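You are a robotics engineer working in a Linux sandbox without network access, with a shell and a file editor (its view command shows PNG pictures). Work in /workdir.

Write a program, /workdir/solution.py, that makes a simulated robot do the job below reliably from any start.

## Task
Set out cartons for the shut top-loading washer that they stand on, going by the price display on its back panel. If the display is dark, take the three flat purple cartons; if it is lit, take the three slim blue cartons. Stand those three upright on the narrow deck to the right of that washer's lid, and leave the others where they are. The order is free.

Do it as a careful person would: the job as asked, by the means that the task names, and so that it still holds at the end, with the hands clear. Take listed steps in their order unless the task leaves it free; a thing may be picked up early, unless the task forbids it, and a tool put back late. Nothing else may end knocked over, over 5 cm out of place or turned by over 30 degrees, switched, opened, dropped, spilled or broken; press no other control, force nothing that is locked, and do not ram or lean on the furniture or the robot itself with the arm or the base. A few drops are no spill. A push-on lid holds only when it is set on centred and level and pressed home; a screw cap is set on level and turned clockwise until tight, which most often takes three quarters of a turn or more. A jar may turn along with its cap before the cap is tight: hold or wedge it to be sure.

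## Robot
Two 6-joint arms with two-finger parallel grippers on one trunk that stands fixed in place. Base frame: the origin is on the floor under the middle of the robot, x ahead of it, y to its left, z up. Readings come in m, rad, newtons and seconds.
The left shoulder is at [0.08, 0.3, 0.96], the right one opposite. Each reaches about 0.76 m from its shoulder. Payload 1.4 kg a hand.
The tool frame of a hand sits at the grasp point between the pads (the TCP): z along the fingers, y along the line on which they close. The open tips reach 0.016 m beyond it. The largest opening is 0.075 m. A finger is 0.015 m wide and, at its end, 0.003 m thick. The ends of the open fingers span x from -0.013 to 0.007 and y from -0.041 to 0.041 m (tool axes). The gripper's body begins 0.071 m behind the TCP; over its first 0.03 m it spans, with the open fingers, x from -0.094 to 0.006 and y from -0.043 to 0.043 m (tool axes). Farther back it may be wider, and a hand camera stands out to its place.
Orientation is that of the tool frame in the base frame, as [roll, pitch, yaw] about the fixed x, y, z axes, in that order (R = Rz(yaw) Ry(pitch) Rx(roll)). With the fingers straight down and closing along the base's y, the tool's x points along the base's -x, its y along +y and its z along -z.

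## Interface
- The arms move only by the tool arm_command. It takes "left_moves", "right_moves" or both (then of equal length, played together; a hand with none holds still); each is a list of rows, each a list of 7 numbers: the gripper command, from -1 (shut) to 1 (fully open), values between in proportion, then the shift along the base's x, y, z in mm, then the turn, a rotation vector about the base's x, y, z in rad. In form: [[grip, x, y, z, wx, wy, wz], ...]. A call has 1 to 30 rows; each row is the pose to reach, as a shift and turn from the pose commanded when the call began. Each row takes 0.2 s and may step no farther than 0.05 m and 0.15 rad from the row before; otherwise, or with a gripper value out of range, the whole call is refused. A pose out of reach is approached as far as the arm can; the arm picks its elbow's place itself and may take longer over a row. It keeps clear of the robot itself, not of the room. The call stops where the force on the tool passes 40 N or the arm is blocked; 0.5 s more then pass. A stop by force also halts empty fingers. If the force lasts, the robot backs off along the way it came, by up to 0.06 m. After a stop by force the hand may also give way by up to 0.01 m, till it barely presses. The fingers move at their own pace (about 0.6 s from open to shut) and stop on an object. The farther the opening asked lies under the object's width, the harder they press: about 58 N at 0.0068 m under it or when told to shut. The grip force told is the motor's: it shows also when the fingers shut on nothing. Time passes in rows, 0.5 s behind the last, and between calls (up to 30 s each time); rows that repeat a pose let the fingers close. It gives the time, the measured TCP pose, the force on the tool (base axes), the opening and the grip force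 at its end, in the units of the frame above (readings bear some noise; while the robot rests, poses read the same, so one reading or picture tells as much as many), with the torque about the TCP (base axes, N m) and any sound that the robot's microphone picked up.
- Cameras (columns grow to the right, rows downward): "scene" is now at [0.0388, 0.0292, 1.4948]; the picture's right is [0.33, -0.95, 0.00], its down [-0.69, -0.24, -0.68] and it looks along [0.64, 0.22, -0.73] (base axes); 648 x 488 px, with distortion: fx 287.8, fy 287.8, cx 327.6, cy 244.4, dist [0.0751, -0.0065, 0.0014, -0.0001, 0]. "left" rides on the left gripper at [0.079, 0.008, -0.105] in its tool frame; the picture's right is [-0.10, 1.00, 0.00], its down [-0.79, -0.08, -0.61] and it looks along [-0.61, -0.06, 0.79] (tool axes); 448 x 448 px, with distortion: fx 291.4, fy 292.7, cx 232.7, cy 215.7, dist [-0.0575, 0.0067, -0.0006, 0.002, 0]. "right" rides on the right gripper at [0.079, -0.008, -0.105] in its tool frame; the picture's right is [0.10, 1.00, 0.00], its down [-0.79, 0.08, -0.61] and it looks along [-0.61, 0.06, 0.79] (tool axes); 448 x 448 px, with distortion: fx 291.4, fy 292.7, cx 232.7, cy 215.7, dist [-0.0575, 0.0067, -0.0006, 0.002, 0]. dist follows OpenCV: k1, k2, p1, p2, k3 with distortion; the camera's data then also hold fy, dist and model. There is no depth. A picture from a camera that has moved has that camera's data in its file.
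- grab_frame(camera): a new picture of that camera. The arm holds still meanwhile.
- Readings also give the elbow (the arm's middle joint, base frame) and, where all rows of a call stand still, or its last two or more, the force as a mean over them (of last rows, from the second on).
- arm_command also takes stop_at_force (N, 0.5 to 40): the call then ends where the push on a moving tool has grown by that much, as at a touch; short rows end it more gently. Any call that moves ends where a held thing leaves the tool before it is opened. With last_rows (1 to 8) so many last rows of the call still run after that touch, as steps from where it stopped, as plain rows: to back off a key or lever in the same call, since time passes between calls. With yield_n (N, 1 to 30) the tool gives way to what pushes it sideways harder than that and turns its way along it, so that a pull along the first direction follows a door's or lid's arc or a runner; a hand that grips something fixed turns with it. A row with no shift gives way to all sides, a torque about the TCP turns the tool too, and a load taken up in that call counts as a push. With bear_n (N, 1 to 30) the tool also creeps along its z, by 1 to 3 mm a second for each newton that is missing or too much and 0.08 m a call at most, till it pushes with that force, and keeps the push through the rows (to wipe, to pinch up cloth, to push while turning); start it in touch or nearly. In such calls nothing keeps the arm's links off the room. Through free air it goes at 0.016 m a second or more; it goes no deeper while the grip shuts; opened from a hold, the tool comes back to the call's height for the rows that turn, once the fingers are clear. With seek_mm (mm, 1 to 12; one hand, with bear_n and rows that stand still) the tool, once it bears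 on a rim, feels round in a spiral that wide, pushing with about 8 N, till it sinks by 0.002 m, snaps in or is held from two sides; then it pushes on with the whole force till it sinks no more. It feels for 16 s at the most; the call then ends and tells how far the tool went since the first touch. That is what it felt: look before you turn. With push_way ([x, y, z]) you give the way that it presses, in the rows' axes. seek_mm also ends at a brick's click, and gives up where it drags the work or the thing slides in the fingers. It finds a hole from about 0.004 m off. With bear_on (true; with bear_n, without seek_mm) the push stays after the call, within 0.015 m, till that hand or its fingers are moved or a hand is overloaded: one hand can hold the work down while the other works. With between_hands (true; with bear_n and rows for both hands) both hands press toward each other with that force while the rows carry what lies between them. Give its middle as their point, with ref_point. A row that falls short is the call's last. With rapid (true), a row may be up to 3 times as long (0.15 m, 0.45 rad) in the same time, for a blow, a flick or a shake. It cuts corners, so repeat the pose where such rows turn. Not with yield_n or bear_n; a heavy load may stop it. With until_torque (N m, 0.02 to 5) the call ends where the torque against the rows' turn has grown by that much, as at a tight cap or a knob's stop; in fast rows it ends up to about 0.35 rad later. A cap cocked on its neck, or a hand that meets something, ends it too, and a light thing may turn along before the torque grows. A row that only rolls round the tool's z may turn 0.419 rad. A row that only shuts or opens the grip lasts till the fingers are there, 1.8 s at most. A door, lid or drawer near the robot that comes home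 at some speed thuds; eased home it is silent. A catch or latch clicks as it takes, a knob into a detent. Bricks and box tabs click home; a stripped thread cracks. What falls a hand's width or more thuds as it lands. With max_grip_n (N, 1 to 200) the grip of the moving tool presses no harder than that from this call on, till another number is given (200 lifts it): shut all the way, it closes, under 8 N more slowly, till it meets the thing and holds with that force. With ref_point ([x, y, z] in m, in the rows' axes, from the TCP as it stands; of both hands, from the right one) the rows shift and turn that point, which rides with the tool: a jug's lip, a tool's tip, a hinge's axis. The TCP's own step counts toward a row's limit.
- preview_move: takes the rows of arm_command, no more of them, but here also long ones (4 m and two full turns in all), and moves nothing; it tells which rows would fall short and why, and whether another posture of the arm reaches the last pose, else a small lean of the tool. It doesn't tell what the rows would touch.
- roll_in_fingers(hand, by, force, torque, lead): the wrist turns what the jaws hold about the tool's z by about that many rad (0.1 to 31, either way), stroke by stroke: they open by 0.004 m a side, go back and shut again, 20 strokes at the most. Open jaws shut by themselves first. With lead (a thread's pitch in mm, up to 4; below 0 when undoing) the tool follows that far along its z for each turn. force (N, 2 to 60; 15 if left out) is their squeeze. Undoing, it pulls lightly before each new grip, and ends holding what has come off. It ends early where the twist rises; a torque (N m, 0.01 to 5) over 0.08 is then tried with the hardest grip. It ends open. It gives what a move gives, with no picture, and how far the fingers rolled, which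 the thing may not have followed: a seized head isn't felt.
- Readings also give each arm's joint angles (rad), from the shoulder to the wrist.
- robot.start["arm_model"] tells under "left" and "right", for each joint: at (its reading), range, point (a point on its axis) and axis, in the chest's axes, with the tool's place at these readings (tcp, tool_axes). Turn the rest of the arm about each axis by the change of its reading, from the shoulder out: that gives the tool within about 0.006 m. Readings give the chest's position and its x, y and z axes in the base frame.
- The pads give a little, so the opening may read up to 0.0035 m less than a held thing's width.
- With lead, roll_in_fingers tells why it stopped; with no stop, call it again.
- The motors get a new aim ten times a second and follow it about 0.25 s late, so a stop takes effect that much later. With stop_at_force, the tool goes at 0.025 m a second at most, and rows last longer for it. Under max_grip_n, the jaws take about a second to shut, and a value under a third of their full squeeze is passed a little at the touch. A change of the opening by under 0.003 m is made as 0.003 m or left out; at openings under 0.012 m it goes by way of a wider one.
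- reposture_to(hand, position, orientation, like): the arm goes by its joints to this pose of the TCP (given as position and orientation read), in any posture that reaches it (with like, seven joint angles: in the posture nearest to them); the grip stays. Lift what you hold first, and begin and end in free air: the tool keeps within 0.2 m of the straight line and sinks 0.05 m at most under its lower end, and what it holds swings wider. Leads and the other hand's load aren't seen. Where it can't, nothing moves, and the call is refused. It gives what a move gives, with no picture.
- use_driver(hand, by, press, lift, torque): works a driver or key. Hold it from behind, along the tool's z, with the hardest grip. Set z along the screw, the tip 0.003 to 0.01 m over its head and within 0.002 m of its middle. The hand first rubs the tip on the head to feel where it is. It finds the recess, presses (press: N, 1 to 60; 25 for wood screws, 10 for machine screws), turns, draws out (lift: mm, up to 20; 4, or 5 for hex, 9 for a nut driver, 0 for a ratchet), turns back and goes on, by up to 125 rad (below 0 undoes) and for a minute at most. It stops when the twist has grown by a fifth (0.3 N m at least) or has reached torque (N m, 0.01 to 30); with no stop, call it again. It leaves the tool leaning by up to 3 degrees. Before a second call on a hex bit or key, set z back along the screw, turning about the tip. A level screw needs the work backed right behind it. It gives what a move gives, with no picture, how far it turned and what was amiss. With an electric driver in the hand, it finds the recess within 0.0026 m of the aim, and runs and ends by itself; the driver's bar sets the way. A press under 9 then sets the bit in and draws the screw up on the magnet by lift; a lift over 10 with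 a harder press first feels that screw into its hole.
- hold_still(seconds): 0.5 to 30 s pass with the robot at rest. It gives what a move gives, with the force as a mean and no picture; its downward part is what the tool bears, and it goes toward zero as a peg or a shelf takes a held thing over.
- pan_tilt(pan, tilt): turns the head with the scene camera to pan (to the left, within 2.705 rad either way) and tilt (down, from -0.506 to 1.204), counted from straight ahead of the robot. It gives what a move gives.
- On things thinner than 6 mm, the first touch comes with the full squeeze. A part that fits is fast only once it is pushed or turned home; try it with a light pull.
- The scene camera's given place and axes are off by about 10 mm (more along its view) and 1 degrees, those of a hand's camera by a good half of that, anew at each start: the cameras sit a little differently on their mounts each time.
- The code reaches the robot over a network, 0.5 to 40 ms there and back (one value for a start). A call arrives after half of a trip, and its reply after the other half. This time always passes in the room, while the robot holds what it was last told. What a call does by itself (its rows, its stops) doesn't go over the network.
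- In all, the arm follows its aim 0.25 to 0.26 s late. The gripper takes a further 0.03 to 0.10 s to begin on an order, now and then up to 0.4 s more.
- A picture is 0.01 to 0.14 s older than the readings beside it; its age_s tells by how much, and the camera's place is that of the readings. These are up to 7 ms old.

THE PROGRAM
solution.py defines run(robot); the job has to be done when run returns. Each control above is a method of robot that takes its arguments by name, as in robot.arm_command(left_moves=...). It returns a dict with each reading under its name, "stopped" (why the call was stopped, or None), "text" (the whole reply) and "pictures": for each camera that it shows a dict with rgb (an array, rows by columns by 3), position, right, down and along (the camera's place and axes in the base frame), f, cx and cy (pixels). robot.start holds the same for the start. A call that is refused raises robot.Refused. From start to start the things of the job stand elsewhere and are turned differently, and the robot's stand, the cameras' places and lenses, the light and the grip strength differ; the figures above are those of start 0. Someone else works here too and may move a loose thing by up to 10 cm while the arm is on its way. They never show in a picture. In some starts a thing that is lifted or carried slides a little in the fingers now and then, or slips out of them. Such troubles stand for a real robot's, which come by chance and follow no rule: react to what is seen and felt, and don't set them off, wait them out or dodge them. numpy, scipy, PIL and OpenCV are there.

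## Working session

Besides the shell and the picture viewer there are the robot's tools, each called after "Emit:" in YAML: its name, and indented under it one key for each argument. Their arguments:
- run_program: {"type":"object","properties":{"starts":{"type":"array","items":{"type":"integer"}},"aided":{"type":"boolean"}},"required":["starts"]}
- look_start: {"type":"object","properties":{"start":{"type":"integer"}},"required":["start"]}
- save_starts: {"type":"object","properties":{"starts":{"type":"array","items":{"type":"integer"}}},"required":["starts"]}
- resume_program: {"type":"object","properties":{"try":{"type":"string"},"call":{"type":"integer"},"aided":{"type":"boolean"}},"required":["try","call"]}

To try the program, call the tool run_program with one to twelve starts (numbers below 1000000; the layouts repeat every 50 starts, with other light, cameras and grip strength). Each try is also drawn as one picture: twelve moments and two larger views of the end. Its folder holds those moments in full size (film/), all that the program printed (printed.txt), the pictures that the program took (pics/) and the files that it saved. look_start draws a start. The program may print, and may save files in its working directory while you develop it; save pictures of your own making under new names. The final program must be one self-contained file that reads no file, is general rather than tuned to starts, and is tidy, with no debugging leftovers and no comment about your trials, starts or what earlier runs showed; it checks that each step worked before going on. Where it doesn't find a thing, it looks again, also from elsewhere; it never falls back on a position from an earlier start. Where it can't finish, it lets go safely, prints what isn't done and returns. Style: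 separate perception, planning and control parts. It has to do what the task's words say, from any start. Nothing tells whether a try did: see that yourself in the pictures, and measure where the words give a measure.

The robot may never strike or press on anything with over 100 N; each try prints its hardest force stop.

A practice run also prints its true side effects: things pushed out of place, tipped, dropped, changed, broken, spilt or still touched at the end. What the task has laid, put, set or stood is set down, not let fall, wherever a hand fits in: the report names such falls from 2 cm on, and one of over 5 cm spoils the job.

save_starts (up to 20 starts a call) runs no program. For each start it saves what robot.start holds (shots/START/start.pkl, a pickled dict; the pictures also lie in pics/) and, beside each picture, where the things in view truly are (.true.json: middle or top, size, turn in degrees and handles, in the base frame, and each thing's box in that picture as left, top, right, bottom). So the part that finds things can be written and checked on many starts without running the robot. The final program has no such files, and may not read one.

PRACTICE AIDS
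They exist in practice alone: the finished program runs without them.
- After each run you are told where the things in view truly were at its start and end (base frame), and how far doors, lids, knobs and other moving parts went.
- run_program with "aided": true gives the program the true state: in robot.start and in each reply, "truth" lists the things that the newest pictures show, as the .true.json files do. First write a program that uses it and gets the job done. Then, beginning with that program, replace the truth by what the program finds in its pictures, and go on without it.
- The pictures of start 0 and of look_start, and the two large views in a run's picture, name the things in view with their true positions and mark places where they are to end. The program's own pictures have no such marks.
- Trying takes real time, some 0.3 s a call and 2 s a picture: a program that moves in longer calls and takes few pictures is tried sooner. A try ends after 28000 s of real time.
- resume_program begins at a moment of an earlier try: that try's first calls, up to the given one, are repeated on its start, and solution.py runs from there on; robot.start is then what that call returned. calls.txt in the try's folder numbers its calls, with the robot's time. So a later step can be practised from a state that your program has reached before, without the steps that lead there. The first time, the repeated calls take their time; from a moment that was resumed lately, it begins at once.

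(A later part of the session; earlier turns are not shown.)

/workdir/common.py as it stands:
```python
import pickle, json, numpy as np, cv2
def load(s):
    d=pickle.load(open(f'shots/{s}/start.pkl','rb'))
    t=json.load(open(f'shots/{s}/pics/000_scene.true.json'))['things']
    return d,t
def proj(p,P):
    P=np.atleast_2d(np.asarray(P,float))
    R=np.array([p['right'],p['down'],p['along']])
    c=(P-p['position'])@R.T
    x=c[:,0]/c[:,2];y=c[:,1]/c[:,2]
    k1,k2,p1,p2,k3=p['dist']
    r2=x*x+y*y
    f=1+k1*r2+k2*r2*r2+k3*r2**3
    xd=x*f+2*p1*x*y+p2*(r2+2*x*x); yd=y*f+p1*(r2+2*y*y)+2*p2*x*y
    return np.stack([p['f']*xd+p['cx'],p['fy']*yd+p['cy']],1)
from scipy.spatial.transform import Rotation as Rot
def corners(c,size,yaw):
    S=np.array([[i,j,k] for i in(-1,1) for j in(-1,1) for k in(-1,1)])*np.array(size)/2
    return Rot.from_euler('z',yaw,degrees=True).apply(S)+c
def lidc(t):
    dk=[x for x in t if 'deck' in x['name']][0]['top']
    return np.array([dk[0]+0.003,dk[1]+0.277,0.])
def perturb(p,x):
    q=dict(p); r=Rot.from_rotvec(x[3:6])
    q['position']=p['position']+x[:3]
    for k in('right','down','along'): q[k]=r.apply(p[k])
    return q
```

```bash
cd /workdir; cat src/d_planning.py src/e_control.py
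```

```text
# ======================================================================================
# Planning
# ======================================================================================

HOVER = 0.024     # height of a carried carton over the lid
STAND_OFF = 0.07  # of the hand from its grasp, before it goes in and after it has come out
UNFIT = 100.0     # costs from here on mean that something is out of reach or in the way
REGRASP = 4.0     # cost of setting a carton down on the way, to take it anew


def strain(value, least, ample):
    """A cost that is 0 with ample of something, 1 with the least that will do, and unfit below."""
    short = np.maximum(ample - value, 0) / (ample - least)
    return short ** 2 + UNFIT * short * (short > 1)


def posture_cost(arm, joints, reach):
    return 3 * strain(reach, 0.004, 0.04) + 2 * strain(arm.joint_room(joints), 0.04, 0.3)


def crowding_cost(spheres, obstacles, ample=0.035):
    return 6 * strain(clearance(spheres, obstacles), 0.004, ample)


def best_curve(start, end, spread, state_cost):
    """A short, smooth curve between two states that avoids costly ones, and its cost."""
    random = np.random.default_rng(0)
    basis = BSpline([0, 0, 0, 0.25, 0.5, 0.75, 1, 1, 1], np.eye(6), 2)

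    def costs(controls, samples):
        curves = basis(np.linspace(0, 1, samples)) @ controls
        steps = np.linalg.norm(np.diff(curves, axis=1) / spread, axis=-1)
        on_the_way = state_cost(curves)
        worse = np.maximum(on_the_way[:, 1:], on_the_way[:, :-1])
        return (steps * (0.5 + 0.3 * worse)).sum(1) + 0.03 * samples * (steps ** 2).sum(1) + worse.max(1)

    def varied(controls, scale):
        """Copies with some control points jolted, together and each by itself, or drawn straighter."""
        count, freedoms = len(controls), len(start)
        noise = random.normal(size=(count, 1, freedoms)) + 0.7 * random.normal(size=(count, 4, freedoms))
        noise *= scale * spread * (random.random((count, 1, freedoms)) < 0.5)
        slack = (controls[:, :-2] + controls[:, 2:]) / 2 - controls[:, 1:-1]
        change = np.where(random.random((count, 1, 1)) < 0.25, slack * random.random(slack.shape), noise)
        controls[:, 1:-1] += change * (random.random((count, 4, 1)) < 0.4 + 0.5 * scale)
        return controls

    best = start + np.array([0, 1, 3, 5, 7, 8])[None, :, None] / 8 * (end - start)
    for scale in np.geomspace(1.2, 0.08, 12):
        tries = np.vstack([best, varied(best[random.integers(len(best), size=round(40 + 80 * scale))], scale)])
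        best = tries[np.argsort(costs(tries, 36))[:4]]
    final = costs(best, 120)
    return basis(np.linspace(0, 1, 400)) @ best[final.argmin()], final.min()


def plan_reach(arm, start, end, opening, obstacles):
    """Tool poses that take the empty hand from one pose to another, and their cost."""
    def state_cost(joints):
        return (posture_cost(arm, joints, arm.reach_left(joints))
                + crowding_cost(arm.spheres(joints, opening), obstacles, 0.06))

    spread = np.array([0.3, 0.4, 0.4, 0.4, 0.4, 0.5])
    curve, cost = best_curve(arm.solve(start)[0], arm.solve(end)[0], spread, state_cost)
    return arm.forward(curve)[0], cost


def hovering(kind, poses):
    """The poses of standing cartons, raised to the height at which they are carried."""
    return shifted(poses, np.multiply.outer(Washer.LID_TOP + HOVER + kind.half[2] - poses[..., 2, 3], UP))


def plan_carry(arm, kind, hold, start, end, scene):
    """Tool poses that carry a carton, upright and low, from one pose to another, and their cost."""
    def state_cost(places):
        poses = level_frame(places)
        joints, reach = arm.solve(poses @ hold)
        load = placed_spheres(poses, kind.spheres)
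        bulk = np.concatenate([load, arm.spheres(joints, 2 * kind.half[1])], -2)
        return (posture_cost(arm, joints, reach) + crowding_cost(bulk, scene.obstacles())
                + crowding_cost(bulk, scene.washer.surfaces(), HOVER - 0.002)
                + np.minimum(crowding_cost(bulk, scene.unseen, 0.02), 5)
                + 15 * (places[..., 2] - end[2, 3]).clip(0))

    curve, cost = best_curve(place_of(start), place_of(end), np.array([0.08, 0.08, 0.05, 0.5]), state_cost)
    return level_frame(curve) @ hold, cost


def parking_pose(arm):
    """Out to the side, clear of the washers and of the head camera's view."""
    return arm.forward(np.array([-0.9, -0.1, 1.65, 0.95, np.pi / 2, 0]))[0]


def lookout_pose(arm, washer):
    """Above the cartons' height and short of the lid, with the hand's camera aimed across it."""
    to_lid = (washer.pose[:3, 3] - arm.base)[:2]
    place = arm.base[:2] + unit(to_lid) * np.clip(np.linalg.norm(to_lid) - 0.25, 0.28, 0.4)
    return level_frame([*place, 1.13, np.arctan2(to_lid[1], to_lid[0])]) @ pointing(np.radians(55))


def ways_out(tools):
    """Shifts from tool poses to their stand-offs: back along the fingers, or straight up."""
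    back = -tools[..., :3, 2]
    return STAND_OFF * np.stack([back, np.broadcast_to(UP, back.shape)], -2)


def access_cost(arm, tools, opening, scene):
    """The cost, for each of the ways out, of going to tool poses with open fingers and lifting from there."""
    shifts = ways_out(tools)[..., None, :] * np.linspace(0, 1, 3)[:, None]
    joints, reach = arm.solve(shifted(tools[..., None, None, :, :], shifts))
    lifting = posture_cost(arm, *arm.solve(shifted(tools, HOVER * UP)))
    costs = np.maximum(posture_cost(arm, joints, reach).max(-1), lifting[..., None]) + (0, 0.3)
    usable = costs < UNFIT
    spheres = arm.spheres(joints[usable], opening)
    costs[usable] += (crowding_cost(spheres, scene.obstacles()) + crowding_cost(spheres, scene.washer.surfaces(), 0.025)
                      + np.minimum(crowding_cost(spheres, scene.unseen, 0.02), 2)).max(-1)
    return costs


def put_cost(arm, kind, holds, spots, scene):
    """The cost of standing a carton at each spot, for each hold and each way out."""
    crowding = crowding_cost(placed_spheres(spots, kind.spheres) + (0, 0, 0, 0.008), scene.obstacles())
    crowding += np.minimum(crowding_cost(placed_spheres(spots, kind.spheres), scene.unseen, 0.02), UNFIT)
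    return access_cost(arm, spots[:, None] @ holds, kind.openings[-1], scene) + crowding[:, None, None]


@dataclass(frozen=True, eq=False)
class Grasp:
    arm: Arm
    carton: Carton
    hold: np.ndarray     # the tool in the axes of the carton, once that is held
    tool: np.ndarray     # where the fingers shut
    way_out: np.ndarray  # from there to the stand-off
    opening: float
    cost: float


def plan_grasps(arm, carton, scene, failed=()):
    """The best grasp of a carton for each of its kind's holds.

    Where the hand cannot line up with the carton it comes at it askew, and the fingers turn it.
    """
    kind, holds = carton.kind, carton.kind.holds
    skews, ends = grid(np.radians(np.arange(-35, 36, 5)), (0, np.pi)).T
    tools = (carton.pose @ frame(turn=ends[:, None] * UP))[:, None] @ holds
    tools = nudged(tools, np.multiply.outer(skews, (0, 0, 0, *UP))[:, None])
    steepness = np.arcsin(-holds[:, 2, 2].clip(-1, 1))
    awkward = 4 * (skews[:, None] / 0.5) ** 2 + 0.6 * (steepness - 0.8) ** 2 + 0.5 * (holds[:, 2, 0] > 0.01)
    for other in failed:
        awkward = awkward + 5 * np.exp(-((tools - other.tool)[..., :3, :] ** 2 * (8, 8, 8, 400)).sum((-1, -2)))
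    costs = []
    for opening in kind.openings:
        fit = clearance(placed_spheres(tools, arm.hand_spheres(opening)), [carton])
        costs.append(access_cost(arm, tools, opening, scene.without(carton))
                     + (awkward + 3 * strain(fit, 0.001, 0.02))[..., None])
    grasps = []
    for index, options in enumerate(np.moveaxis(costs, 2, 0)):
        opening, variant, way = np.unravel_index(options.argmin(), options.shape)
        tool = tools[variant, index]
        grasps.append(Grasp(arm, carton, holds[index], tool, ways_out(tool)[way], kind.openings[opening],
                            options.min()))
    return grasps


@dataclass(frozen=True, eq=False)
class Move:
    """A grasp, and the spots where that carton may be stood, with what each costs from there on."""
    grasp: Grasp
    spots: np.ndarray
    prospects: np.ndarray


def choose_spot(move, hold, scene):
    """The best of a move's spots for a carton held in this way, the way out from it, and the cost."""
    arm, kind = move.grasp.arm, move.grasp.carton.kind
    costs = put_cost(arm, kind, hold[None], move.spots, scene)[:, 0] + move.prospects[:, None]
    spot, way = np.unravel_index(costs.argmin(), costs.shape)
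    return move.spots[spot], ways_out(move.spots[spot] @ hold)[way], costs.min()


class Planner:
    """Finds the next move, so that the cartons that are still waiting also find room on the deck."""

    def __init__(self, arms, scene, waiting):
        self.arms, self.scene, self.waiting, self.kind = arms, scene, waiting, waiting[0].kind
        spots = self._spots(np.arange(-0.16, 0.16, 0.02), Washer.DECK_MIDDLE[1] + np.arange(-3, 4) / 100, 15)
        edging = 4 * strain(scene.washer.deck_margin(self.kind, spots), 0.008, 0.035)
        spots, edging = spots[edging < UNFIT], edging[edging < UNFIT]
        puts = self._put_table(spots, scene.without(*waiting)) + edging[:, None]
        kept = np.argsort(puts.min(1))[:400]
        self.deck, self.edging, self.puts = spots[kept], edging[kept], puts[kept]

    def _spots(self, xs, ys, degrees):
        spots = grid(xs, ys, np.radians(np.arange(0, 360, degrees)))
        return level_frame(self.scene.washer.standing_places(self.kind, spots))

    def _put_table(self, spots, scene):
        """Costs by spot and by grip, the grips being all holds of the one arm and then of the other."""
        return np.hstack([put_cost(arm, self.kind, self.kind.holds, spots, scene).min(-1) for arm in self.arms])

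    def _grasps(self, carton, scene, failed=()):
        grasps = [grasp for arm in self.arms for grasp in plan_grasps(arm, carton, scene, failed)]
        return grasps, np.array([grasp.cost for grasp in grasps])

    @cached_property
    def _clashes(self):
        """The cost of using one spot of the deck (columns) when another one (rows) is taken."""
        arms, holds = np.divmod(self.puts.argmin(1), len(self.kind.holds))
        hands = np.array([placed_spheres(spot @ self.kind.holds[hold],
                                         self.arms[arm].hand_spheres(self.kind.openings[-1]))
                          for spot, arm, hold in zip(self.deck, arms, holds)])
        bulk = np.concatenate([hands, placed_spheres(self.deck, self.kind.spheres) + (0, 0, 0, 0.008)], 1)
        return np.array([crowding_cost(bulk, [Box(self.kind.half, spot)]) for spot in self.deck])

    def _rest_cost(self, rest):
        """For each spot of the deck, the least cost of bringing the rest there once it is taken."""
        values = []
        for carton in rest:
            picks = self._grasps(carton, self.scene.without(*self.waiting))[1]
            regrasped = min(picks.min(), UNFIT / 4) + REGRASP + 2 + self.puts.min(1)
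            values.append(np.minimum((picks + self.puts).min(1), regrasped) + self._clashes)
        if len(values) < 2:
            return values[0].min(1) if values else np.zeros(len(self.deck))
        either_order = np.minimum(self._clashes, self._clashes.T)
        return np.array([(one[:, None] + other + either_order).min() for one, other in zip(*values)])

    def _moves(self, carton, failed):
        """The best way to take a carton straight to the deck and, if it promises more, to the lid first."""
        around = self.scene.without(carton)
        grasps, picks = self._grasps(carton, self.scene, failed)
        rest = self._rest_cost([other for other in self.waiting if other is not carton])
        onward = (self._put_table(self.deck, around) + (self.edging + rest)[:, None]).min(0)
        yield Move(grasps[np.argmin(picks + onward)], self.deck, self.edging + rest)
        if picks.min() + REGRASP + onward.min() < (picks + onward).min():
            lid = self._spots(np.arange(-0.12, 0.15, 0.035), np.arange(-0.16, 0.17, 0.04), 30)
            lid = lid[self.scene.washer.lid_margin(self.kind, lid) > 0.01]
            puts = self._put_table(lid, around)
            prospects = (puts + onward).min(1) + REGRASP
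            yield Move(grasps[np.argmin(picks + (puts + prospects[:, None]).min(0))], lid, prospects)

    def _total_cost(self, move):
        grasp, around = move.grasp, self.scene.without(move.grasp.carton)
        spot, _, cost = choose_spot(move, grasp.hold, around)
        if grasp.cost + cost >= UNFIT:
            return UNFIT
        start, end = hovering(self.kind, np.array([grasp.tool @ np.linalg.inv(grasp.hold), spot]))
        return grasp.cost + cost + 0.5 * plan_carry(grasp.arm, self.kind, grasp.hold, start, end, around)[1]

    def best_move(self, failed):
        """The move to make next, shunning grasps like the failed ones; None if there is none."""
        moves = [move for carton in self.waiting for move in self._moves(carton, failed)]
        costs = [self._total_cost(move) for move in moves]
        return moves[np.argmin(costs)] if min(costs) < UNFIT else None


# ======================================================================================
# Control
# ======================================================================================

ROW_TIME, ROWS_A_CALL = 0.2, 30
BRISK, STEADY, SLOW = 0.2, 0.09, 0.05  # speeds of the hand
GRIP_FORCE, TOUCH_FORCE = 15.0, 5.0


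class Interrupted(Exception):
    """A step did not go as planned, so the scene has to be looked at anew."""


class Head:
    """The head camera."""

    def __init__(self, robot):
        self.robot = robot
        self.pose = None  # its true pose, once that has been measured where it now looks

    def turn(self, pan, tilt):
        self.robot.pan_tilt(pan=float(pan), tilt=float(tilt))
        self.pose = None

    def picture(self):
        picture = Picture(self.robot.grab_frame(camera="scene")["pictures"]["scene"])
        if self.pose is not None:
            picture.pose = self.pose
        return picture


class Hand:
    """One arm's hand: where it is, where it has been told to be, and its camera."""

    def __init__(self, robot, arm):
        self.robot, self.arm = robot, arm
        self._note(robot.start)
        self.commanded, self.opening = self.reading, Arm.FULL_OPENING
        self.mount = calibrate_mount(Picture(robot.start["pictures"][arm.name]), self.reading, self.width)
        self.located = False

    def _note(self, reply):
        name = self.arm.name
        turn = Rotation.from_euler("xyz", reply[f"{name}_orientation"]).as_rotvec()
        self.reading = frame(reply[f"{name}_position"], turn)
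        self.width = reply[f"{name}_gripper_width"]

    @property
    def pose(self):
        return self.arm.as_true(self.reading)

    def spheres(self):
        return self.arm.spheres(self.arm.solve(self.pose)[0], self.width)

    def _send(self, poses, **options):
        """Commands the poses, one to a row. Returns why the arm stopped early, if it did."""
        grip = 2 * self.opening / Arm.FULL_OPENING - 1
        for first in range(0, len(poses), ROWS_A_CALL):
            part = poses[first:first + ROWS_A_CALL]
            rows = [[grip, *(difference(pose, self.commanded) * np.repeat((1000, 1), 3)).tolist()]
                    for pose in part]
            reply = self.robot.arm_command(**{f"{self.arm.name}_moves": rows}, **options)
            self._note(reply)
            if reply["stopped"] or distance(self.reading, part[-1]) > 0.03:
                way = np.vstack([straight(a, b) for a, b in zip([self.commanded, *part], part)])
                self.commanded = way[distance(way, self.reading).argmin()]
                return reply["stopped"] or "the arm fell short"
            self.commanded = part[-1]
        return None

    def _glide(self, poses, speed):
        """Goes through closely spaced commanded poses, with a gentle start and end."""
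        steps = np.array([difference(b, a) for a, b in zip(poses, poses[1:])])
        lengths = np.maximum(np.linalg.norm(steps[:, :3], axis=1), 0.35 * np.linalg.norm(steps[:, 3:], axis=1))
        covered = np.concatenate([[0], np.cumsum(lengths)])
        count = int(covered[-1] / (speed * ROW_TIME)) + 3
        pace = np.minimum(np.minimum(np.arange(count) + 1, count - np.arange(count)), 3)
        marks = np.cumsum(pace) / pace.sum() * covered[-1]
        stop = self._send(poses[np.minimum(np.searchsorted(covered, marks), len(poses) - 1)])
        if stop:
            raise Interrupted(stop)

    def follow(self, route, speed):
        """Takes the tool along closely spaced poses."""
        poses = self.arm.as_read(route)
        fading = np.linspace(1, 0, len(poses))[:, None] * difference(self.commanded, poses[0])
        self._glide(nudged(poses, fading), speed)

    def move_to(self, goal, speed=SLOW):
        self.follow(straight(self.pose, goal), speed)

    def trim(self, goal):
        """Makes up for how far the soft joints have left the tool from its goal."""
        for _ in range(2):
            if distance(self.pose, goal) > 0.003:
                change = 0.7 * difference(self.arm.as_read(goal), self.reading)
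                self._glide(straight(self.commanded, nudged(self.commanded, change)), SLOW)

    def lower(self, depth):
        """Goes down until the tool meets something, or by this depth. Returns whether it met something."""
        drops = np.linspace(0, depth, int(depth / 0.0025) + 2)[1:]
        return bool(self._send(shifted(self.commanded, -drops[:, None] * UP), stop_at_force=TOUCH_FORCE))

    def set_fingers(self, opening):
        self.opening = opening
        self._send([self.commanded] * 3, max_grip_n=GRIP_FORCE)

    def picture(self):
        picture = Picture(self.robot.grab_frame(camera=self.arm.name)["pictures"][self.arm.name])
        if self.mount is None:
            self.mount = calibrate_mount(picture, self.reading, self.width)
        mount = relative(self.reading, picture.pose) if self.mount is None else self.mount
        picture.pose = self.pose @ mount
        return picture

    def look(self, scene, held=None):
        """Takes a picture, learns from it where the hand truly is, and returns what it shows."""
        picture = self.picture()
        mount = relative(self.pose, picture.pose)
        doubt = (0.005, 0.012) if self.located else (0.01, 0.04)
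        sighting = locate_hand(picture, self.pose, mount, self.arm.hand_spheres(self.width), scene, doubt, held)
        if sighting.tool is not None:
            self.arm.learn(self.reading, sighting.tool)
            self.located = True
        return sighting
```

```bash
cd /workdir; cat src/f_job.py src/z_dev.py build.sh t_plan.py; cat runs/010_start36/trace.txt | grep -v truth; ls runs/010_start36 runs/010_start36/pics
```

```text
# ======================================================================================
# The job
# ======================================================================================

MOST_MOVES = 14


class Unfinished(Exception):
    """The job cannot be done."""


class Job:
    def __init__(self, robot):
        self.robot, self.head = robot, Head(robot)
        self.hands = {arm: Hand(robot, arm) for arm in (Arm("left", 1), Arm("right", -1))}
        self.washer = self.kind = self.scene = self.overview = None
        self.failed = []

    # ---- Finding things

    def find_washer(self, picture):
        """Locates the washer, turning the head if need be, and returns the picture that shows it."""
        for pan, tilt in ((0, 0.8), (0.5, 0.8), (-0.5, 0.8), (0, 0.55), (None, None)):
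            found = locate_washer(picture)
            if found:
                self.washer, self.head.pose = found
                picture.pose = self.head.pose
                return picture
            if pan is not None:
                self.head.turn(pan, tilt)
                picture = self.head.picture()
        raise Unfinished("no shut washer with cartons on it was found")

    def prepare(self):
        """Finds the washer, clears the view of it, reads its display and locates the hands."""
        eye = self.find_washer(Picture(self.robot.start["pictures"]["scene"])).pose[:3, 3]
        for hand in self.hands.values():
            rise = Washer.TOP + 0.09 - hand.pose[2, 3]
            if rise > 0:
                hand.move_to(shifted(hand.pose, (-0.02, 0, rise)), STEADY)
            self.go_above(hand, parking_pose(hand.arm))
        x, y, z = self.washer.room_for_cartons().pose[:3, 3] - eye
        self.head.turn(np.arctan2(y, x), np.arctan2(-z, np.hypot(x, y)))
        lit = display_is_lit(self.find_washer(self.head.picture()), self.washer)
        if lit is None:
            raise Unfinished("the washer's display could not be read")
        self.kind = SLIM_BLUE if lit else FLAT_PURPLE
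        print(f"The display is {'lit' if lit else 'dark'}: the {self.kind.name} cartons are wanted.")
        self.survey()
        for hand in self.hands.values():
            self.go_above(hand, lookout_pose(hand.arm, self.washer))
            hand.look(self.scene)
            self.go_above(hand, parking_pose(hand.arm))

    def survey(self):
        """Finds the cartons with the head camera and, if a wanted one is missing, with the hands' cameras."""
        self.overview = self.head.picture()
        tall = find_cartons(self.overview, self.washer, SLIM_BLUE)
        flat = find_cartons(self.overview, self.washer, FLAT_PURPLE, tall)
        unseen = hidden_places(self.head.pose[:3, 3], tall) if len(flat) < CARTONS_OF_A_KIND else []
        self.scene = Scene(self.washer, tall + flat, unseen)

    def wanted(self):
        return [carton for carton in self.scene.cartons if carton.kind is self.kind]

    def waiting(self):
        return [carton for carton in self.wanted() if self.washer.deck_margin(self.kind, carton.pose) < 0]

    def check_undisturbed(self, hand, *handled):
        """Makes sure, with the head camera, that the cartons are still where the survey found them."""
        screen = np.vstack([hand.spheres(), *(placed_spheres(pose, self.kind.spheres) for pose in handled)])
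        if has_changed(self.head.picture(), self.overview, self.washer, screen):
            raise Interrupted("something on the washer has been moved")

    # ---- Moving the empty hands

    def go_above(self, hand, goal):
        """Takes a hand to a pose, keeping out of the whole space where cartons may stand."""
        obstacles = [*self.washer.surfaces(), *self.washer.fittings(), self.washer.room_for_cartons()]
        hand.follow(plan_reach(hand.arm, hand.pose, goal, hand.opening, obstacles)[0], BRISK)

    def route_to(self, hand, goal):
        obstacles = [*self.washer.surfaces(), *self.scene.obstacles()]
        return plan_reach(hand.arm, hand.pose, goal, hand.opening, obstacles)

    def withdraw(self, hand, way_out=None):
        """Opens the fingers, draws them clear of the carton that they may be around, and parks the hand."""
        if hand.opening < self.kind.openings[-1]:
            hand.set_fingers(self.kind.openings[-1])
        if way_out is not None:
            hand.move_to(shifted(hand.pose, way_out))
        hand.follow(self.route_to(hand, parking_pose(hand.arm))[0], BRISK)

    # ---- Moving a carton

    def aim(self, hand, grasp):
        """The grasp's tool pose, corrected by where the hand's camera now sees the carton."""
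        sighting = hand.look(self.scene)
        if sighting.tool is None or grasp.carton not in sighting.cartons:
            raise Interrupted("the carton is not where it was seen")
        return sighting.cartons[grasp.carton] @ relative(grasp.carton.pose, grasp.tool)

    def approach(self, hand, grasp):
        """Brings the hand to the grasp's stand-off and returns where it is to shut."""
        hand.opening = grasp.opening
        route, cost = self.route_to(hand, shifted(grasp.tool, grasp.way_out))
        if cost >= UNFIT:
            raise Interrupted("there is no clear way to the carton")
        gaps = clearance(hand.arm.spheres(hand.arm.solve(route)[0], hand.opening), self.scene.cartons)
        pause = np.clip(np.argmax(gaps < 0.08), 20, len(route) - 20)
        hand.follow(route[:pause + 1], BRISK)
        self.check_undisturbed(hand)
        hand.follow(route[pause:], STEADY)
        self.check_undisturbed(hand)
        return self.aim(hand, grasp)

    def take(self, hand, grasp, tool):
        """Goes in, shuts the fingers on the carton and lifts it."""
        hand.move_to(shifted(tool, grasp.way_out))
        hand.trim(shifted(tool, grasp.way_out))
        hand.move_to(tool)
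        hand.trim(self.aim(hand, grasp))
        self.check_undisturbed(hand)
        hand.set_fingers(0)
        self.check_grip(hand)

    def check_grip(self, hand):
        if not -0.005 < hand.width - 2 * self.kind.half[1] < 0.02:
            raise Interrupted("the carton is not in the fingers")

    def hold_of(self, hand, hold, scene):
        """How the carton now sits in the fingers; the hand's own place is measured along with it."""
        self.check_grip(hand)
        sighting = hand.look(scene, Carton(self.kind.half, np.linalg.inv(hold), self.kind))
        return hold if sighting.hold is None else sighting.hold

    def carry(self, hand, move, hold):
        """Lifts the held carton and brings it over its spot. Returns spot, way out and hold."""
        scene = self.scene.without(move.grasp.carton)
        hand.move_to(shifted(hand.pose, (Washer.LID_TOP + HOVER + self.kind.half[2]
                                         - move.grasp.carton.pose[2, 3]) * UP))
        hold = self.hold_of(hand, hold, scene)
        spot, way_out, cost = choose_spot(move, hold, scene)
        start = hand.pose @ np.linalg.inv(hold)
        route, carry_cost = plan_carry(hand.arm, self.kind, hold, hovering(self.kind, start),
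                                       hovering(self.kind, spot), scene)
        if max(cost, carry_cost) >= UNFIT:
            return level_frame([*start[:2, 3], move.grasp.carton.pose[2, 3], place_of(start)[3]]), move.grasp.way_out, hold
        hand.follow(route, STEADY)
        return spot, way_out, self.hold_of(hand, hold, scene)

    def set_down(self, hand, spot, hold):
        """Lowers the held carton until it stands on the surface."""
        hand.move_to(shifted(spot, 0.022 * UP) @ hold)
        hand.trim(shifted(spot, 0.022 * UP) @ hold)
        hand.move_to(shifted(spot, 0.012 * UP) @ hold)
        for _ in range(4):
            before = hand.pose[2, 3]
            touched = hand.lower(max(before - (spot @ hold)[2, 3], 0) + 0.008)
            if touched and (hand.pose[2, 3] < (spot @ hold)[2, 3] + 0.003 or before - hand.pose[2, 3] < 0.0015):
                break

    def make_move(self, move):
        grasp, hand = move.grasp, self.hands[move.grasp.arm]
        way_out = None
        try:
            tool = self.approach(hand, grasp)
            way_out = grasp.way_out
            self.take(hand, grasp, tool)
            spot, way_out, hold = self.carry(hand, move, relative(tool @ np.linalg.inv(grasp.hold), hand.pose))
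            self.set_down(hand, spot, hold)
            self.scene = replace(self.scene, cartons=[*self.scene.without(grasp.carton).cartons,
                                                      replace(grasp.carton, pose=spot)])
        except Interrupted as why:
            print(f"Starting this carton anew: {why}.")
            self.failed.append(grasp)
        self.withdraw(hand, way_out)

    def do(self):
        self.prepare()
        for _ in range(MOST_MOVES):
            self.survey()
            if not self.waiting():
                break
            move = Planner(list(self.hands), self.scene, self.waiting()).best_move(self.failed)
            if move is None:
                raise Unfinished("no way was found to bring the remaining cartons to the deck")
            self.make_move(move)
        standing = len(self.wanted()) - len(self.waiting())
        if standing < CARTONS_OF_A_KIND:
            raise Unfinished(f"only {standing} of the {self.kind.name} cartons stand on the deck")


def run(robot):
    try:
        Job(robot).do()
        print("Done: the three cartons stand on the deck.")
    except (Unfinished, Interrupted) as why:
        print(f"Not done: {why}.")


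# ---------------- dev
import pickle, time, traceback
LOG=[]; TRACE=[]
np.set_printoptions(suppress=True,linewidth=200,precision=1)
def say(*a): TRACE.append(' '.join(map(str,a)))
def hd(T): return round(np.degrees(np.arctan2(-T[0,1],T[1,1])))
def pl(T): return f"{(1000*T[:3,3]).round().astype(int).tolist()}{hd(T)}"
class Spy:
    def __init__(s,r): s._r=r; s.start=r.start; s.Refused=r.Refused; LOG.append(('start',{},r.start))
    def __getattr__(s,n):
        f=getattr(s._r,n)
        def g(**kw):
            rep=f(**kw); LOG.append((n,kw,rep))
            if rep.get('stopped'): say('   STOP',len(LOG)-1,rep['t'],rep['stopped'][:110])
            snd=[k for k in rep if 'sound' in k or 'hear' in k]
            if snd: say('   SOUND',len(LOG)-1,[rep[k] for k in snd])
            if n=='grab_frame' and rep.get('truth') and kw['camera']=='scene':
                say('   truth',len(LOG)-1,[((1000*np.array(t['centre'])).round().astype(int).tolist(),round(t['yaw']),t.get('tilt')) for t in rep['truth'] if 'dye' in t['name']])
            return rep
        return g
def wrap(owner,name,after):
    f=getattr(owner,name) if owner else globals()[name]
    def g(*a,**k):
        try: r=f(*a,**k)
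        except Interrupted as e: say('  INT in',name,len(LOG)-1,e); raise
        after(r,*a); return r
    if owner: setattr(owner,name,g)
    else: globals()[name]=g
FITS=[]
wrap(None,'fit_edges',lambda r,*a:FITS.append(r))
def on_look(r,pic,tool,mount,screen,scene,doubt,held=None):
    f=FITS[-1]; e=f.values
    say('  look',len(LOG)-1,'OK' if r.tool is not None else 'FAIL',e[:3]*1000,np.degrees(e[3:6]),' '.join(f'{m}/{v}' for m,v in zip(f.matched,f.visible)),
        ('held %s %s %s'%(r.hold is not None,e[-6:-3]*1000,np.degrees(e[-3:]))) if held else [ (difference(p,c.pose)[[0,1,5]]*(1000,1000,57.3)).round().astype(int).tolist() for c,p in r.cartons.items() if c.kind is SLIM_BLUE])
    LOG.append(('look',dict(tool=tool,mount=mount,screen=screen,W=scene.washer.pose,C=[(c.kind.name,c.pose) for c in scene.cartons],doubt=doubt,held=held.pose if held else None),{})) if 0 else LOOKS.append((len(LOG)-1,tool,mount,screen,scene.washer.pose,[(c.kind.name,c.pose) for c in scene.cartons],doubt,held.pose if held else None))
LOOKS=[]
wrap(None,'locate_hand',on_look)
wrap(Job,'survey',lambda r,j:say('survey',len(LOG)-1,pl(j.washer.pose),[pl(c.pose) for c in j.wanted()],len(j.scene.cartons),'margins',[round(1000*float(j.washer.deck_margin(c.kind,c.pose))) for c in j.wanted() if c not in j.waiting()]))
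def on_move(m,*a):
    if m is None: return
    g=m.grasp; say('MOVE',g.arm.name,pl(g.carton.pose),'dip',round(np.degrees(np.arctan2(-g.hold[2,2],g.hold[0,2]))),'skew',(hd(g.tool)-hd(g.carton.pose)+90)%180-90,'open',g.opening,'way',g.way_out*1000,'cost',round(g.cost,1),'to','deck' if m.spots[0,2,3]<.98 else 'LID')
wrap(Planner,'best_move',on_move)
wrap(Hand,'set_fingers',lambda r,h,o:say('  fingers',len(LOG)-1,o,'->',h.width,pl(h.pose)))
wrap(Hand,'lower',lambda r,h,d:say('  lower',len(LOG)-1,round(d*1000),r,pl(h.pose)))
wrap(Job,'carry',lambda r,j,h,*a:say('  carried',len(LOG)-1,'spot',pl(r[0]),'toolz',round(1000*(r[0]@r[2])[2,3]),'w',h.width))
for n in('approach','take','set_down','withdraw'): wrap(Job,n,lambda *a:None)
_run=run
def run(robot):
    try: _run(Spy(robot))
    except Exception: say(traceback.format_exc()); raise
    finally:
        pickle.dump((LOG,LOOKS),open('log.pkl','wb')); open('trace.txt','w').write('\n'.join(TRACE)+'\n')
#!/bin/bash
cd /workdir; cat src/[a-y]_*.py > lib.py
if [ "$1" == final ]; then cp lib.py solution.py; elif [ "$1" == dev ]; then cat lib.py src/z_dev.py > solution.py; fi
from lib import *
import common,time,sys,pickle,lib
np.set_printoptions(suppress=True,linewidth=200,precision=2)
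def true_scene(s):
    d,t=common.load(s); L=common.lidc(t); W=Washer(level_frame([*L,0]))
    C=[Carton(k.half,level_frame([*b['centre'],np.radians(b['yaw']+o)]),k) for b in t for n,k,o in(('dye',SLIM_BLUE,0),('dryer',FLAT_PURPLE,90)) if n in b['name']]
    return Scene(W,C,[])
def hd(T): return round(np.degrees(np.arctan2(-T[0,1],T[1,1])))
if __name__=='__main__':
  for s in map(int,sys.argv[1:]):
    sc=true_scene(s); arms=[Arm('left',1),Arm('right',-1)]; t0=time.time(); out=f'{s} L{sc.washer.pose[:2,3]}'
    for k in range(6):
        wait=[c for c in sc.cartons if c.kind is SLIM_BLUE and sc.washer.deck_margin(c.kind,c.pose)<0]
        if not wait: break
        tall=[c for c in sc.cartons if c.kind is SLIM_BLUE]
        sc=replace(sc,unseen=hidden_places(np.array([.04,.03,1.49]),wait) if len(sc.cartons)<6 else [])
        m=Planner(arms,sc,wait).best_move([])
        if m is None: out+=' NO PLAN'; break
        g=m.grasp; ar=sc.without(g.carton); spot,way,c=choose_spot(m,g.hold,ar)
        st,en=hovering(SLIM_BLUE,np.array([g.tool@np.linalg.inv(g.hold),spot])); r,cc=plan_carry(g.arm,SLIM_BLUE,g.hold,st,en,ar)
        _,cr=plan_reach(g.arm,parking_pose(g.arm),shifted(g.tool,g.way_out),g.opening,sc.obstacles()+sc.washer.surfaces())
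        skew=(hd(g.tool)-hd(g.carton.pose)+90)%180-90; dip=round(np.degrees(np.arctan2(-g.hold[2,2],g.hold[0,2])))
        pc=put_cost(g.arm,SLIM_BLUE,g.hold[None],spot[None],ar).min()
        out+=f' | {g.arm.name[0]} d{dip} sk{skew}{"n" if g.opening<.07 else ""}{"u" if g.way_out[2]>.069 and dip!=90 else ""} p{g.cost:.1f} {(1000*sc.washer.local(spot[:3,3])[:2]+(0,277)).round().astype(int)}{hd(spot)} q{pc:.1f} c{cc:.0f} h{1000*(r[:,2,3].max()-r[0,2,3]):.0f} r{cr:.0f}'
        sc=replace(sc,cartons=ar.cartons+[replace(g.carton,pose=spot)])
    print(out,f'{time.time()-t0:.0f}s',flush=True)
survey 7 [655, 167, 0]0 ['[555, 101, 984]54', '[700, 137, 984]-86', '[580, 192, 984]-1'] 5 margins []
  look 9 OK [-6.1 10.2  5.3] [-0.7 -1.4  0.8] 229/246 54/54 44/51 116/118 46/60 0/0 [[-2, -1, -2], [2, 1, 2], [0, 1, 1]]
  look 12 OK [-7.4  1.1 -0.3] [-0.3  1.3 -3.2] 126/143 99/102 40/95 76/97 0/0 15/46 [[-1, -1, -1], [-1, -2, -2]]
survey 14 [655, 167, 0]0 ['[555, 101, 984]54', '[700, 137, 984]-86', '[580, 192, 984]-1'] 5 margins []
MOVE right [555, 101, 984]54 dip 10 skew 0 open 0.075 way [-40.3 -55.9  12.2] cost 0.3 to deck
  look 19 OK [ 1.2 -1.6 -5.7] [-0.   0.5  0.3] 26/40 85/97 64/122 81/88 4/11 0/24 [[-3, -2, -1], [0, -2, 1], [-2, 3, 1]]
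  look 23 OK [2.8 3.9 0.3] [ 0.4 -0.1  0. ] 2/12 58/95 69/107 96/114 0/0 0/6 [[-1, 0, -1], [1, -1, 1], [-1, -1, 0]]
  fingers 26 0 -> 0.0342 [543, 85, 1024]53
  look 28 OK [ 1.2  2.4 -0.3] [-0.4  0.2  0. ] 1/12 71/114 97/115 0/0 0/9 59/95 held True [4.4 0.1 0. ] [-0.1 -0.6 -0.2]
  look 30 OK [-4.8  2.7  4.6] [0.3 0.5 0.4] 74/74 0/0 0/0 0/0 4/24 64/95 held True [ 0.6 -0.  -0. ] [-0.1  1.7  0. ]
  carried 30 spot [755, -110, 973]15 toolz 1013 w 0.0342
   STOP 34 78.6 stopped in row 3 (right hand): the force on the tool changed by as much as was asked; the commanded pose now l
  lower 34 19 True [731, -116, 1018]16
   STOP 35 79.6 stopped in row 2 (right hand): the force on the tool changed by as much as was asked; the commanded pose now l
  lower 35 12 True [732, -115, 1018]15
  fingers 36 0.06 -> 0.0603 [733, -115, 1021]15
survey 39 [655, 167, 0]0 ['[756, -110, 973]17', '[700, 137, 984]-87', '[580, 192, 984]-1'] 5 margins [30]
MOVE left [580, 192, 984]-1 dip 10 skew 0 open 0.075 way [-68.9   1.7  12.2] cost 0.2 to deck
  look 44 OK [-2.8 -1.3 -5.4] [ 0.4 -0.3 -0.1] 76/76 0/1 40/60 100/100 12/52 11/28 [[-1, 1, 0], [-1, 0, 0]]
  look 48 OK [ 0.2 -1.3  0.7] [-0.2  0.1 -0.1] 60/61 0/0 47/70 98/101 8/39 9/27 [[-1, 2, -1], [-2, 0, 0]]
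  fingers 51 0 -> 0.0342 [559, 192, 1025]-1
  look 53 OK [-0.   0.5 -0.2] [0.1 0.3 0.3] 68/68 0/0 40/63 9/48 9/25 83/98 held True [ 1.2 -1.   1.6] [ 0.3  0.1 -0.1]
  look 55 OK [ 3.5  0.  -1. ] [ 0.8  0.3 -0.2] 105/106 0/0 0/0 0/0 0/0 73/98 held True [-0.2  0.  -0. ] [-0.3 -0.2 -0. ]
  carried 55 spot [615, -110, 973]-15 toolz 1013 w 0.0342
   STOP 60 125.7 stopped in row 3 (left hand): the force on the tool changed by as much as was asked; the commanded pose now li
  lower 60 15 True [595, -105, 1018]-15
  fingers 61 0.06 -> 0.06 [595, -104, 1018]-15
survey 64 [655, 167, 0]0 ['[755, -110, 973]16', '[613, -108, 973]166', '[701, 138, 984]-88'] 6 margins [31, 30]
runs/010_start36:
calls.txt
film
film.png
log.pkl
pics
printed.txt
solution.py
trace.txt

runs/010_start36/pics:
000_left.json
000_left.png
000_right.json
000_right.png
000_scene.json
000_scene.png
008_scene.json
008_scene.png
009_scene.json
009_scene.png
012_left.json
012_left.png
016_right.json
016_right.png
018_scene.json
018_scene.png
021_scene.json
021_scene.png
023_scene.json
023_scene.png
024_right.json
024_right.png
029_right.json
029_right.png
031_scene.json
031_scene.png
035_right.json
035_right.png
038_right.json
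038_right.png
049_scene.json
049_scene.png
052_scene.json
052_scene.png
054_scene.json
054_scene.png
055_left.json
055_left.png
059_left.json
059_left.png
062_scene.json
062_scene.png
065_left.json
065_left.png
068_left.json
068_left.png
079_scene.json
079_scene.png
```

View /workdir/runs/010_start36/film.png

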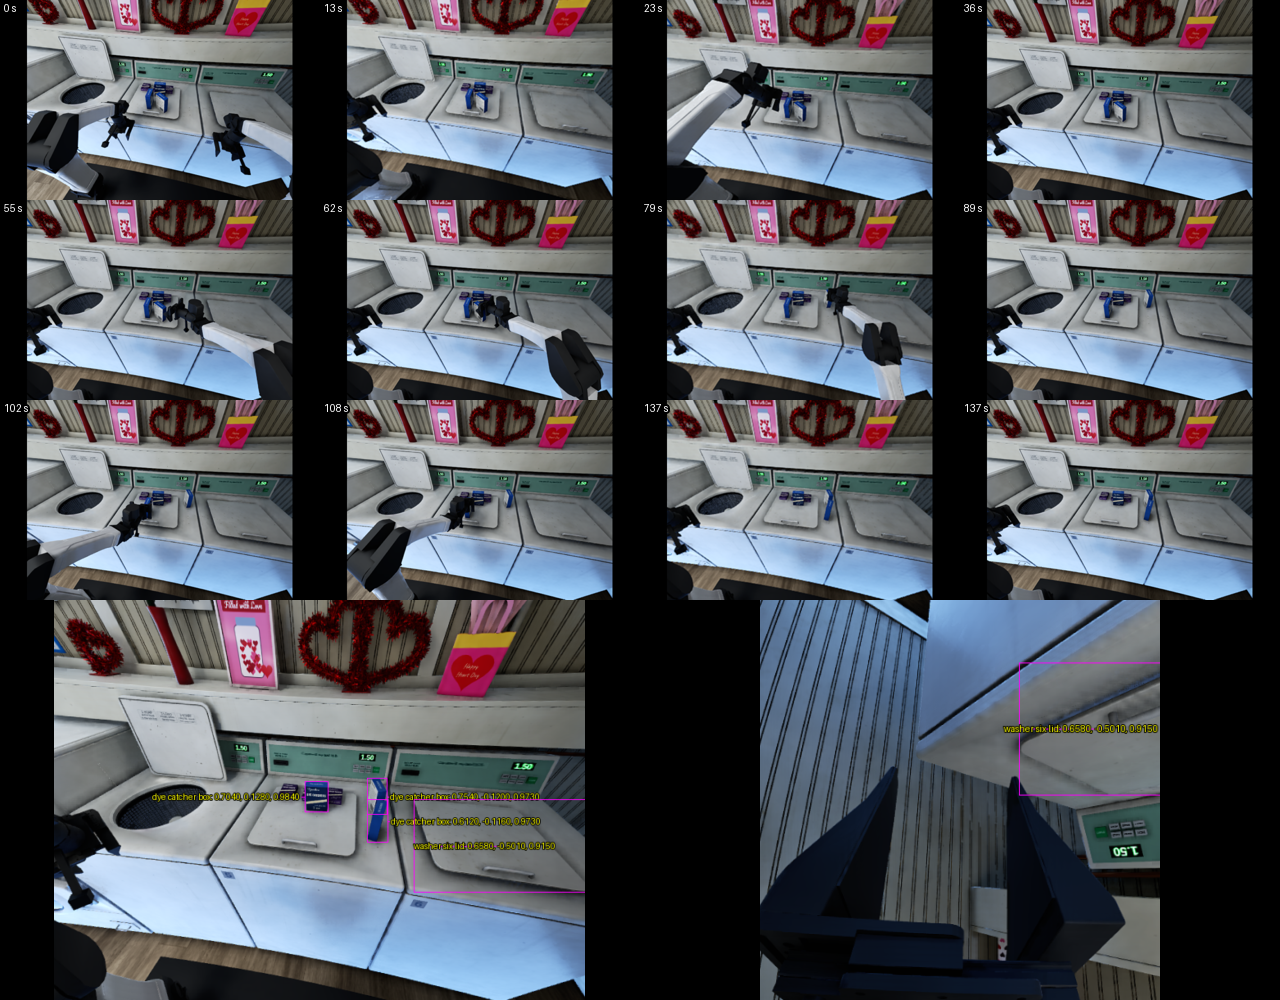

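```bash
cd /workdir; cat common.py; cat runs/010_start36/calls.txt | head -90
```

```text
import pickle, json, numpy as np, cv2
def load(s):
    d=pickle.load(open(f'shots/{s}/start.pkl','rb'))
    t=json.load(open(f'shots/{s}/pics/000_scene.true.json'))['things']
    return d,t
def proj(p,P):
    P=np.atleast_2d(np.asarray(P,float))
    R=np.array([p['right'],p['down'],p['along']])
    c=(P-p['position'])@R.T
    x=c[:,0]/c[:,2];y=c[:,1]/c[:,2]
    k1,k2,p1,p2,k3=p['dist']
    r2=x*x+y*y
    f=1+k1*r2+k2*r2*r2+k3*r2**3
    xd=x*f+2*p1*x*y+p2*(r2+2*x*x); yd=y*f+p1*(r2+2*y*y)+2*p2*x*y
    return np.stack([p['f']*xd+p['cx'],p['fy']*yd+p['cy']],1)
from scipy.spatial.transform import Rotation as Rot
def corners(c,size,yaw):
    S=np.array([[i,j,k] for i in(-1,1) for j in(-1,1) for k in(-1,1)])*np.array(size)/2
    return Rot.from_euler('z',yaw,degrees=True).apply(S)+c
def lidc(t):
    dk=[x for x in t if 'deck' in x['name']][0]['top']
    return np.array([dk[0]+0.003,dk[1]+0.277,0.])
def perturb(p,x):
    q=dict(p); r=Rot.from_rotvec(x[3:6])
    q['position']=p['position']+x[:3]
    for k in('right','down','along'): q[k]=r.apply(p[k])
    return q
1 3.3 s arm_command
2 6.8 s arm_command
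3 9.2 s arm_command
4 12.6 s arm_command
5 13.7 s pan_tilt
6 13.8 s grab_frame
7 14.7 s grab_frame
8 23.3 s arm_command
9 23.3 s grab_frame
10 27.3 s arm_command
11 31.7 s arm_command
12 31.8 s grab_frame
13 36.4 s arm_command
14 36.5 s grab_frame
15 53.1 s arm_command
16 53.1 s grab_frame
17 55.3 s arm_command
18 55.3 s grab_frame
19 55.4 s grab_frame
20 56.7 s arm_command
21 57.9 s arm_command
22 60.4 s arm_command
23 60.5 s grab_frame
24 61.8 s arm_command
25 61.8 s grab_frame
26 65.8 s arm_command
27 67.4 s arm_command
28 67.4 s grab_frame
29 73.5 s arm_command
30 73.5 s grab_frame
31 75.0 s arm_command
32 76.2 s arm_command
33 77.5 s arm_command
34 78.6 s arm_command
35 79.6 s arm_command
36 81.0 s arm_command
37 83.5 s arm_command
38 88.6 s arm_command
39 88.6 s grab_frame
40 98.9 s arm_command
41 99.0 s grab_frame
42 101.6 s arm_command
43 101.6 s grab_frame
44 101.7 s grab_frame
45 103.0 s arm_command
46 104.1 s arm_command
47 106.5 s arm_command
48 106.5 s grab_frame
49 107.8 s arm_command
50 107.8 s grab_frame
51 111.6 s arm_command
52 113.2 s arm_command
53 113.2 s grab_frame
54 118.9 s arm_command
55 118.9 s grab_frame
56 120.4 s arm_command
57 121.7 s arm_command
58 123.1 s arm_command
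59 124.6 s arm_command
60 125.7 s arm_command
61 127.9 s arm_command
62 130.4 s arm_command
63 136.9 s arm_command
64 136.9 s grab_frame
```

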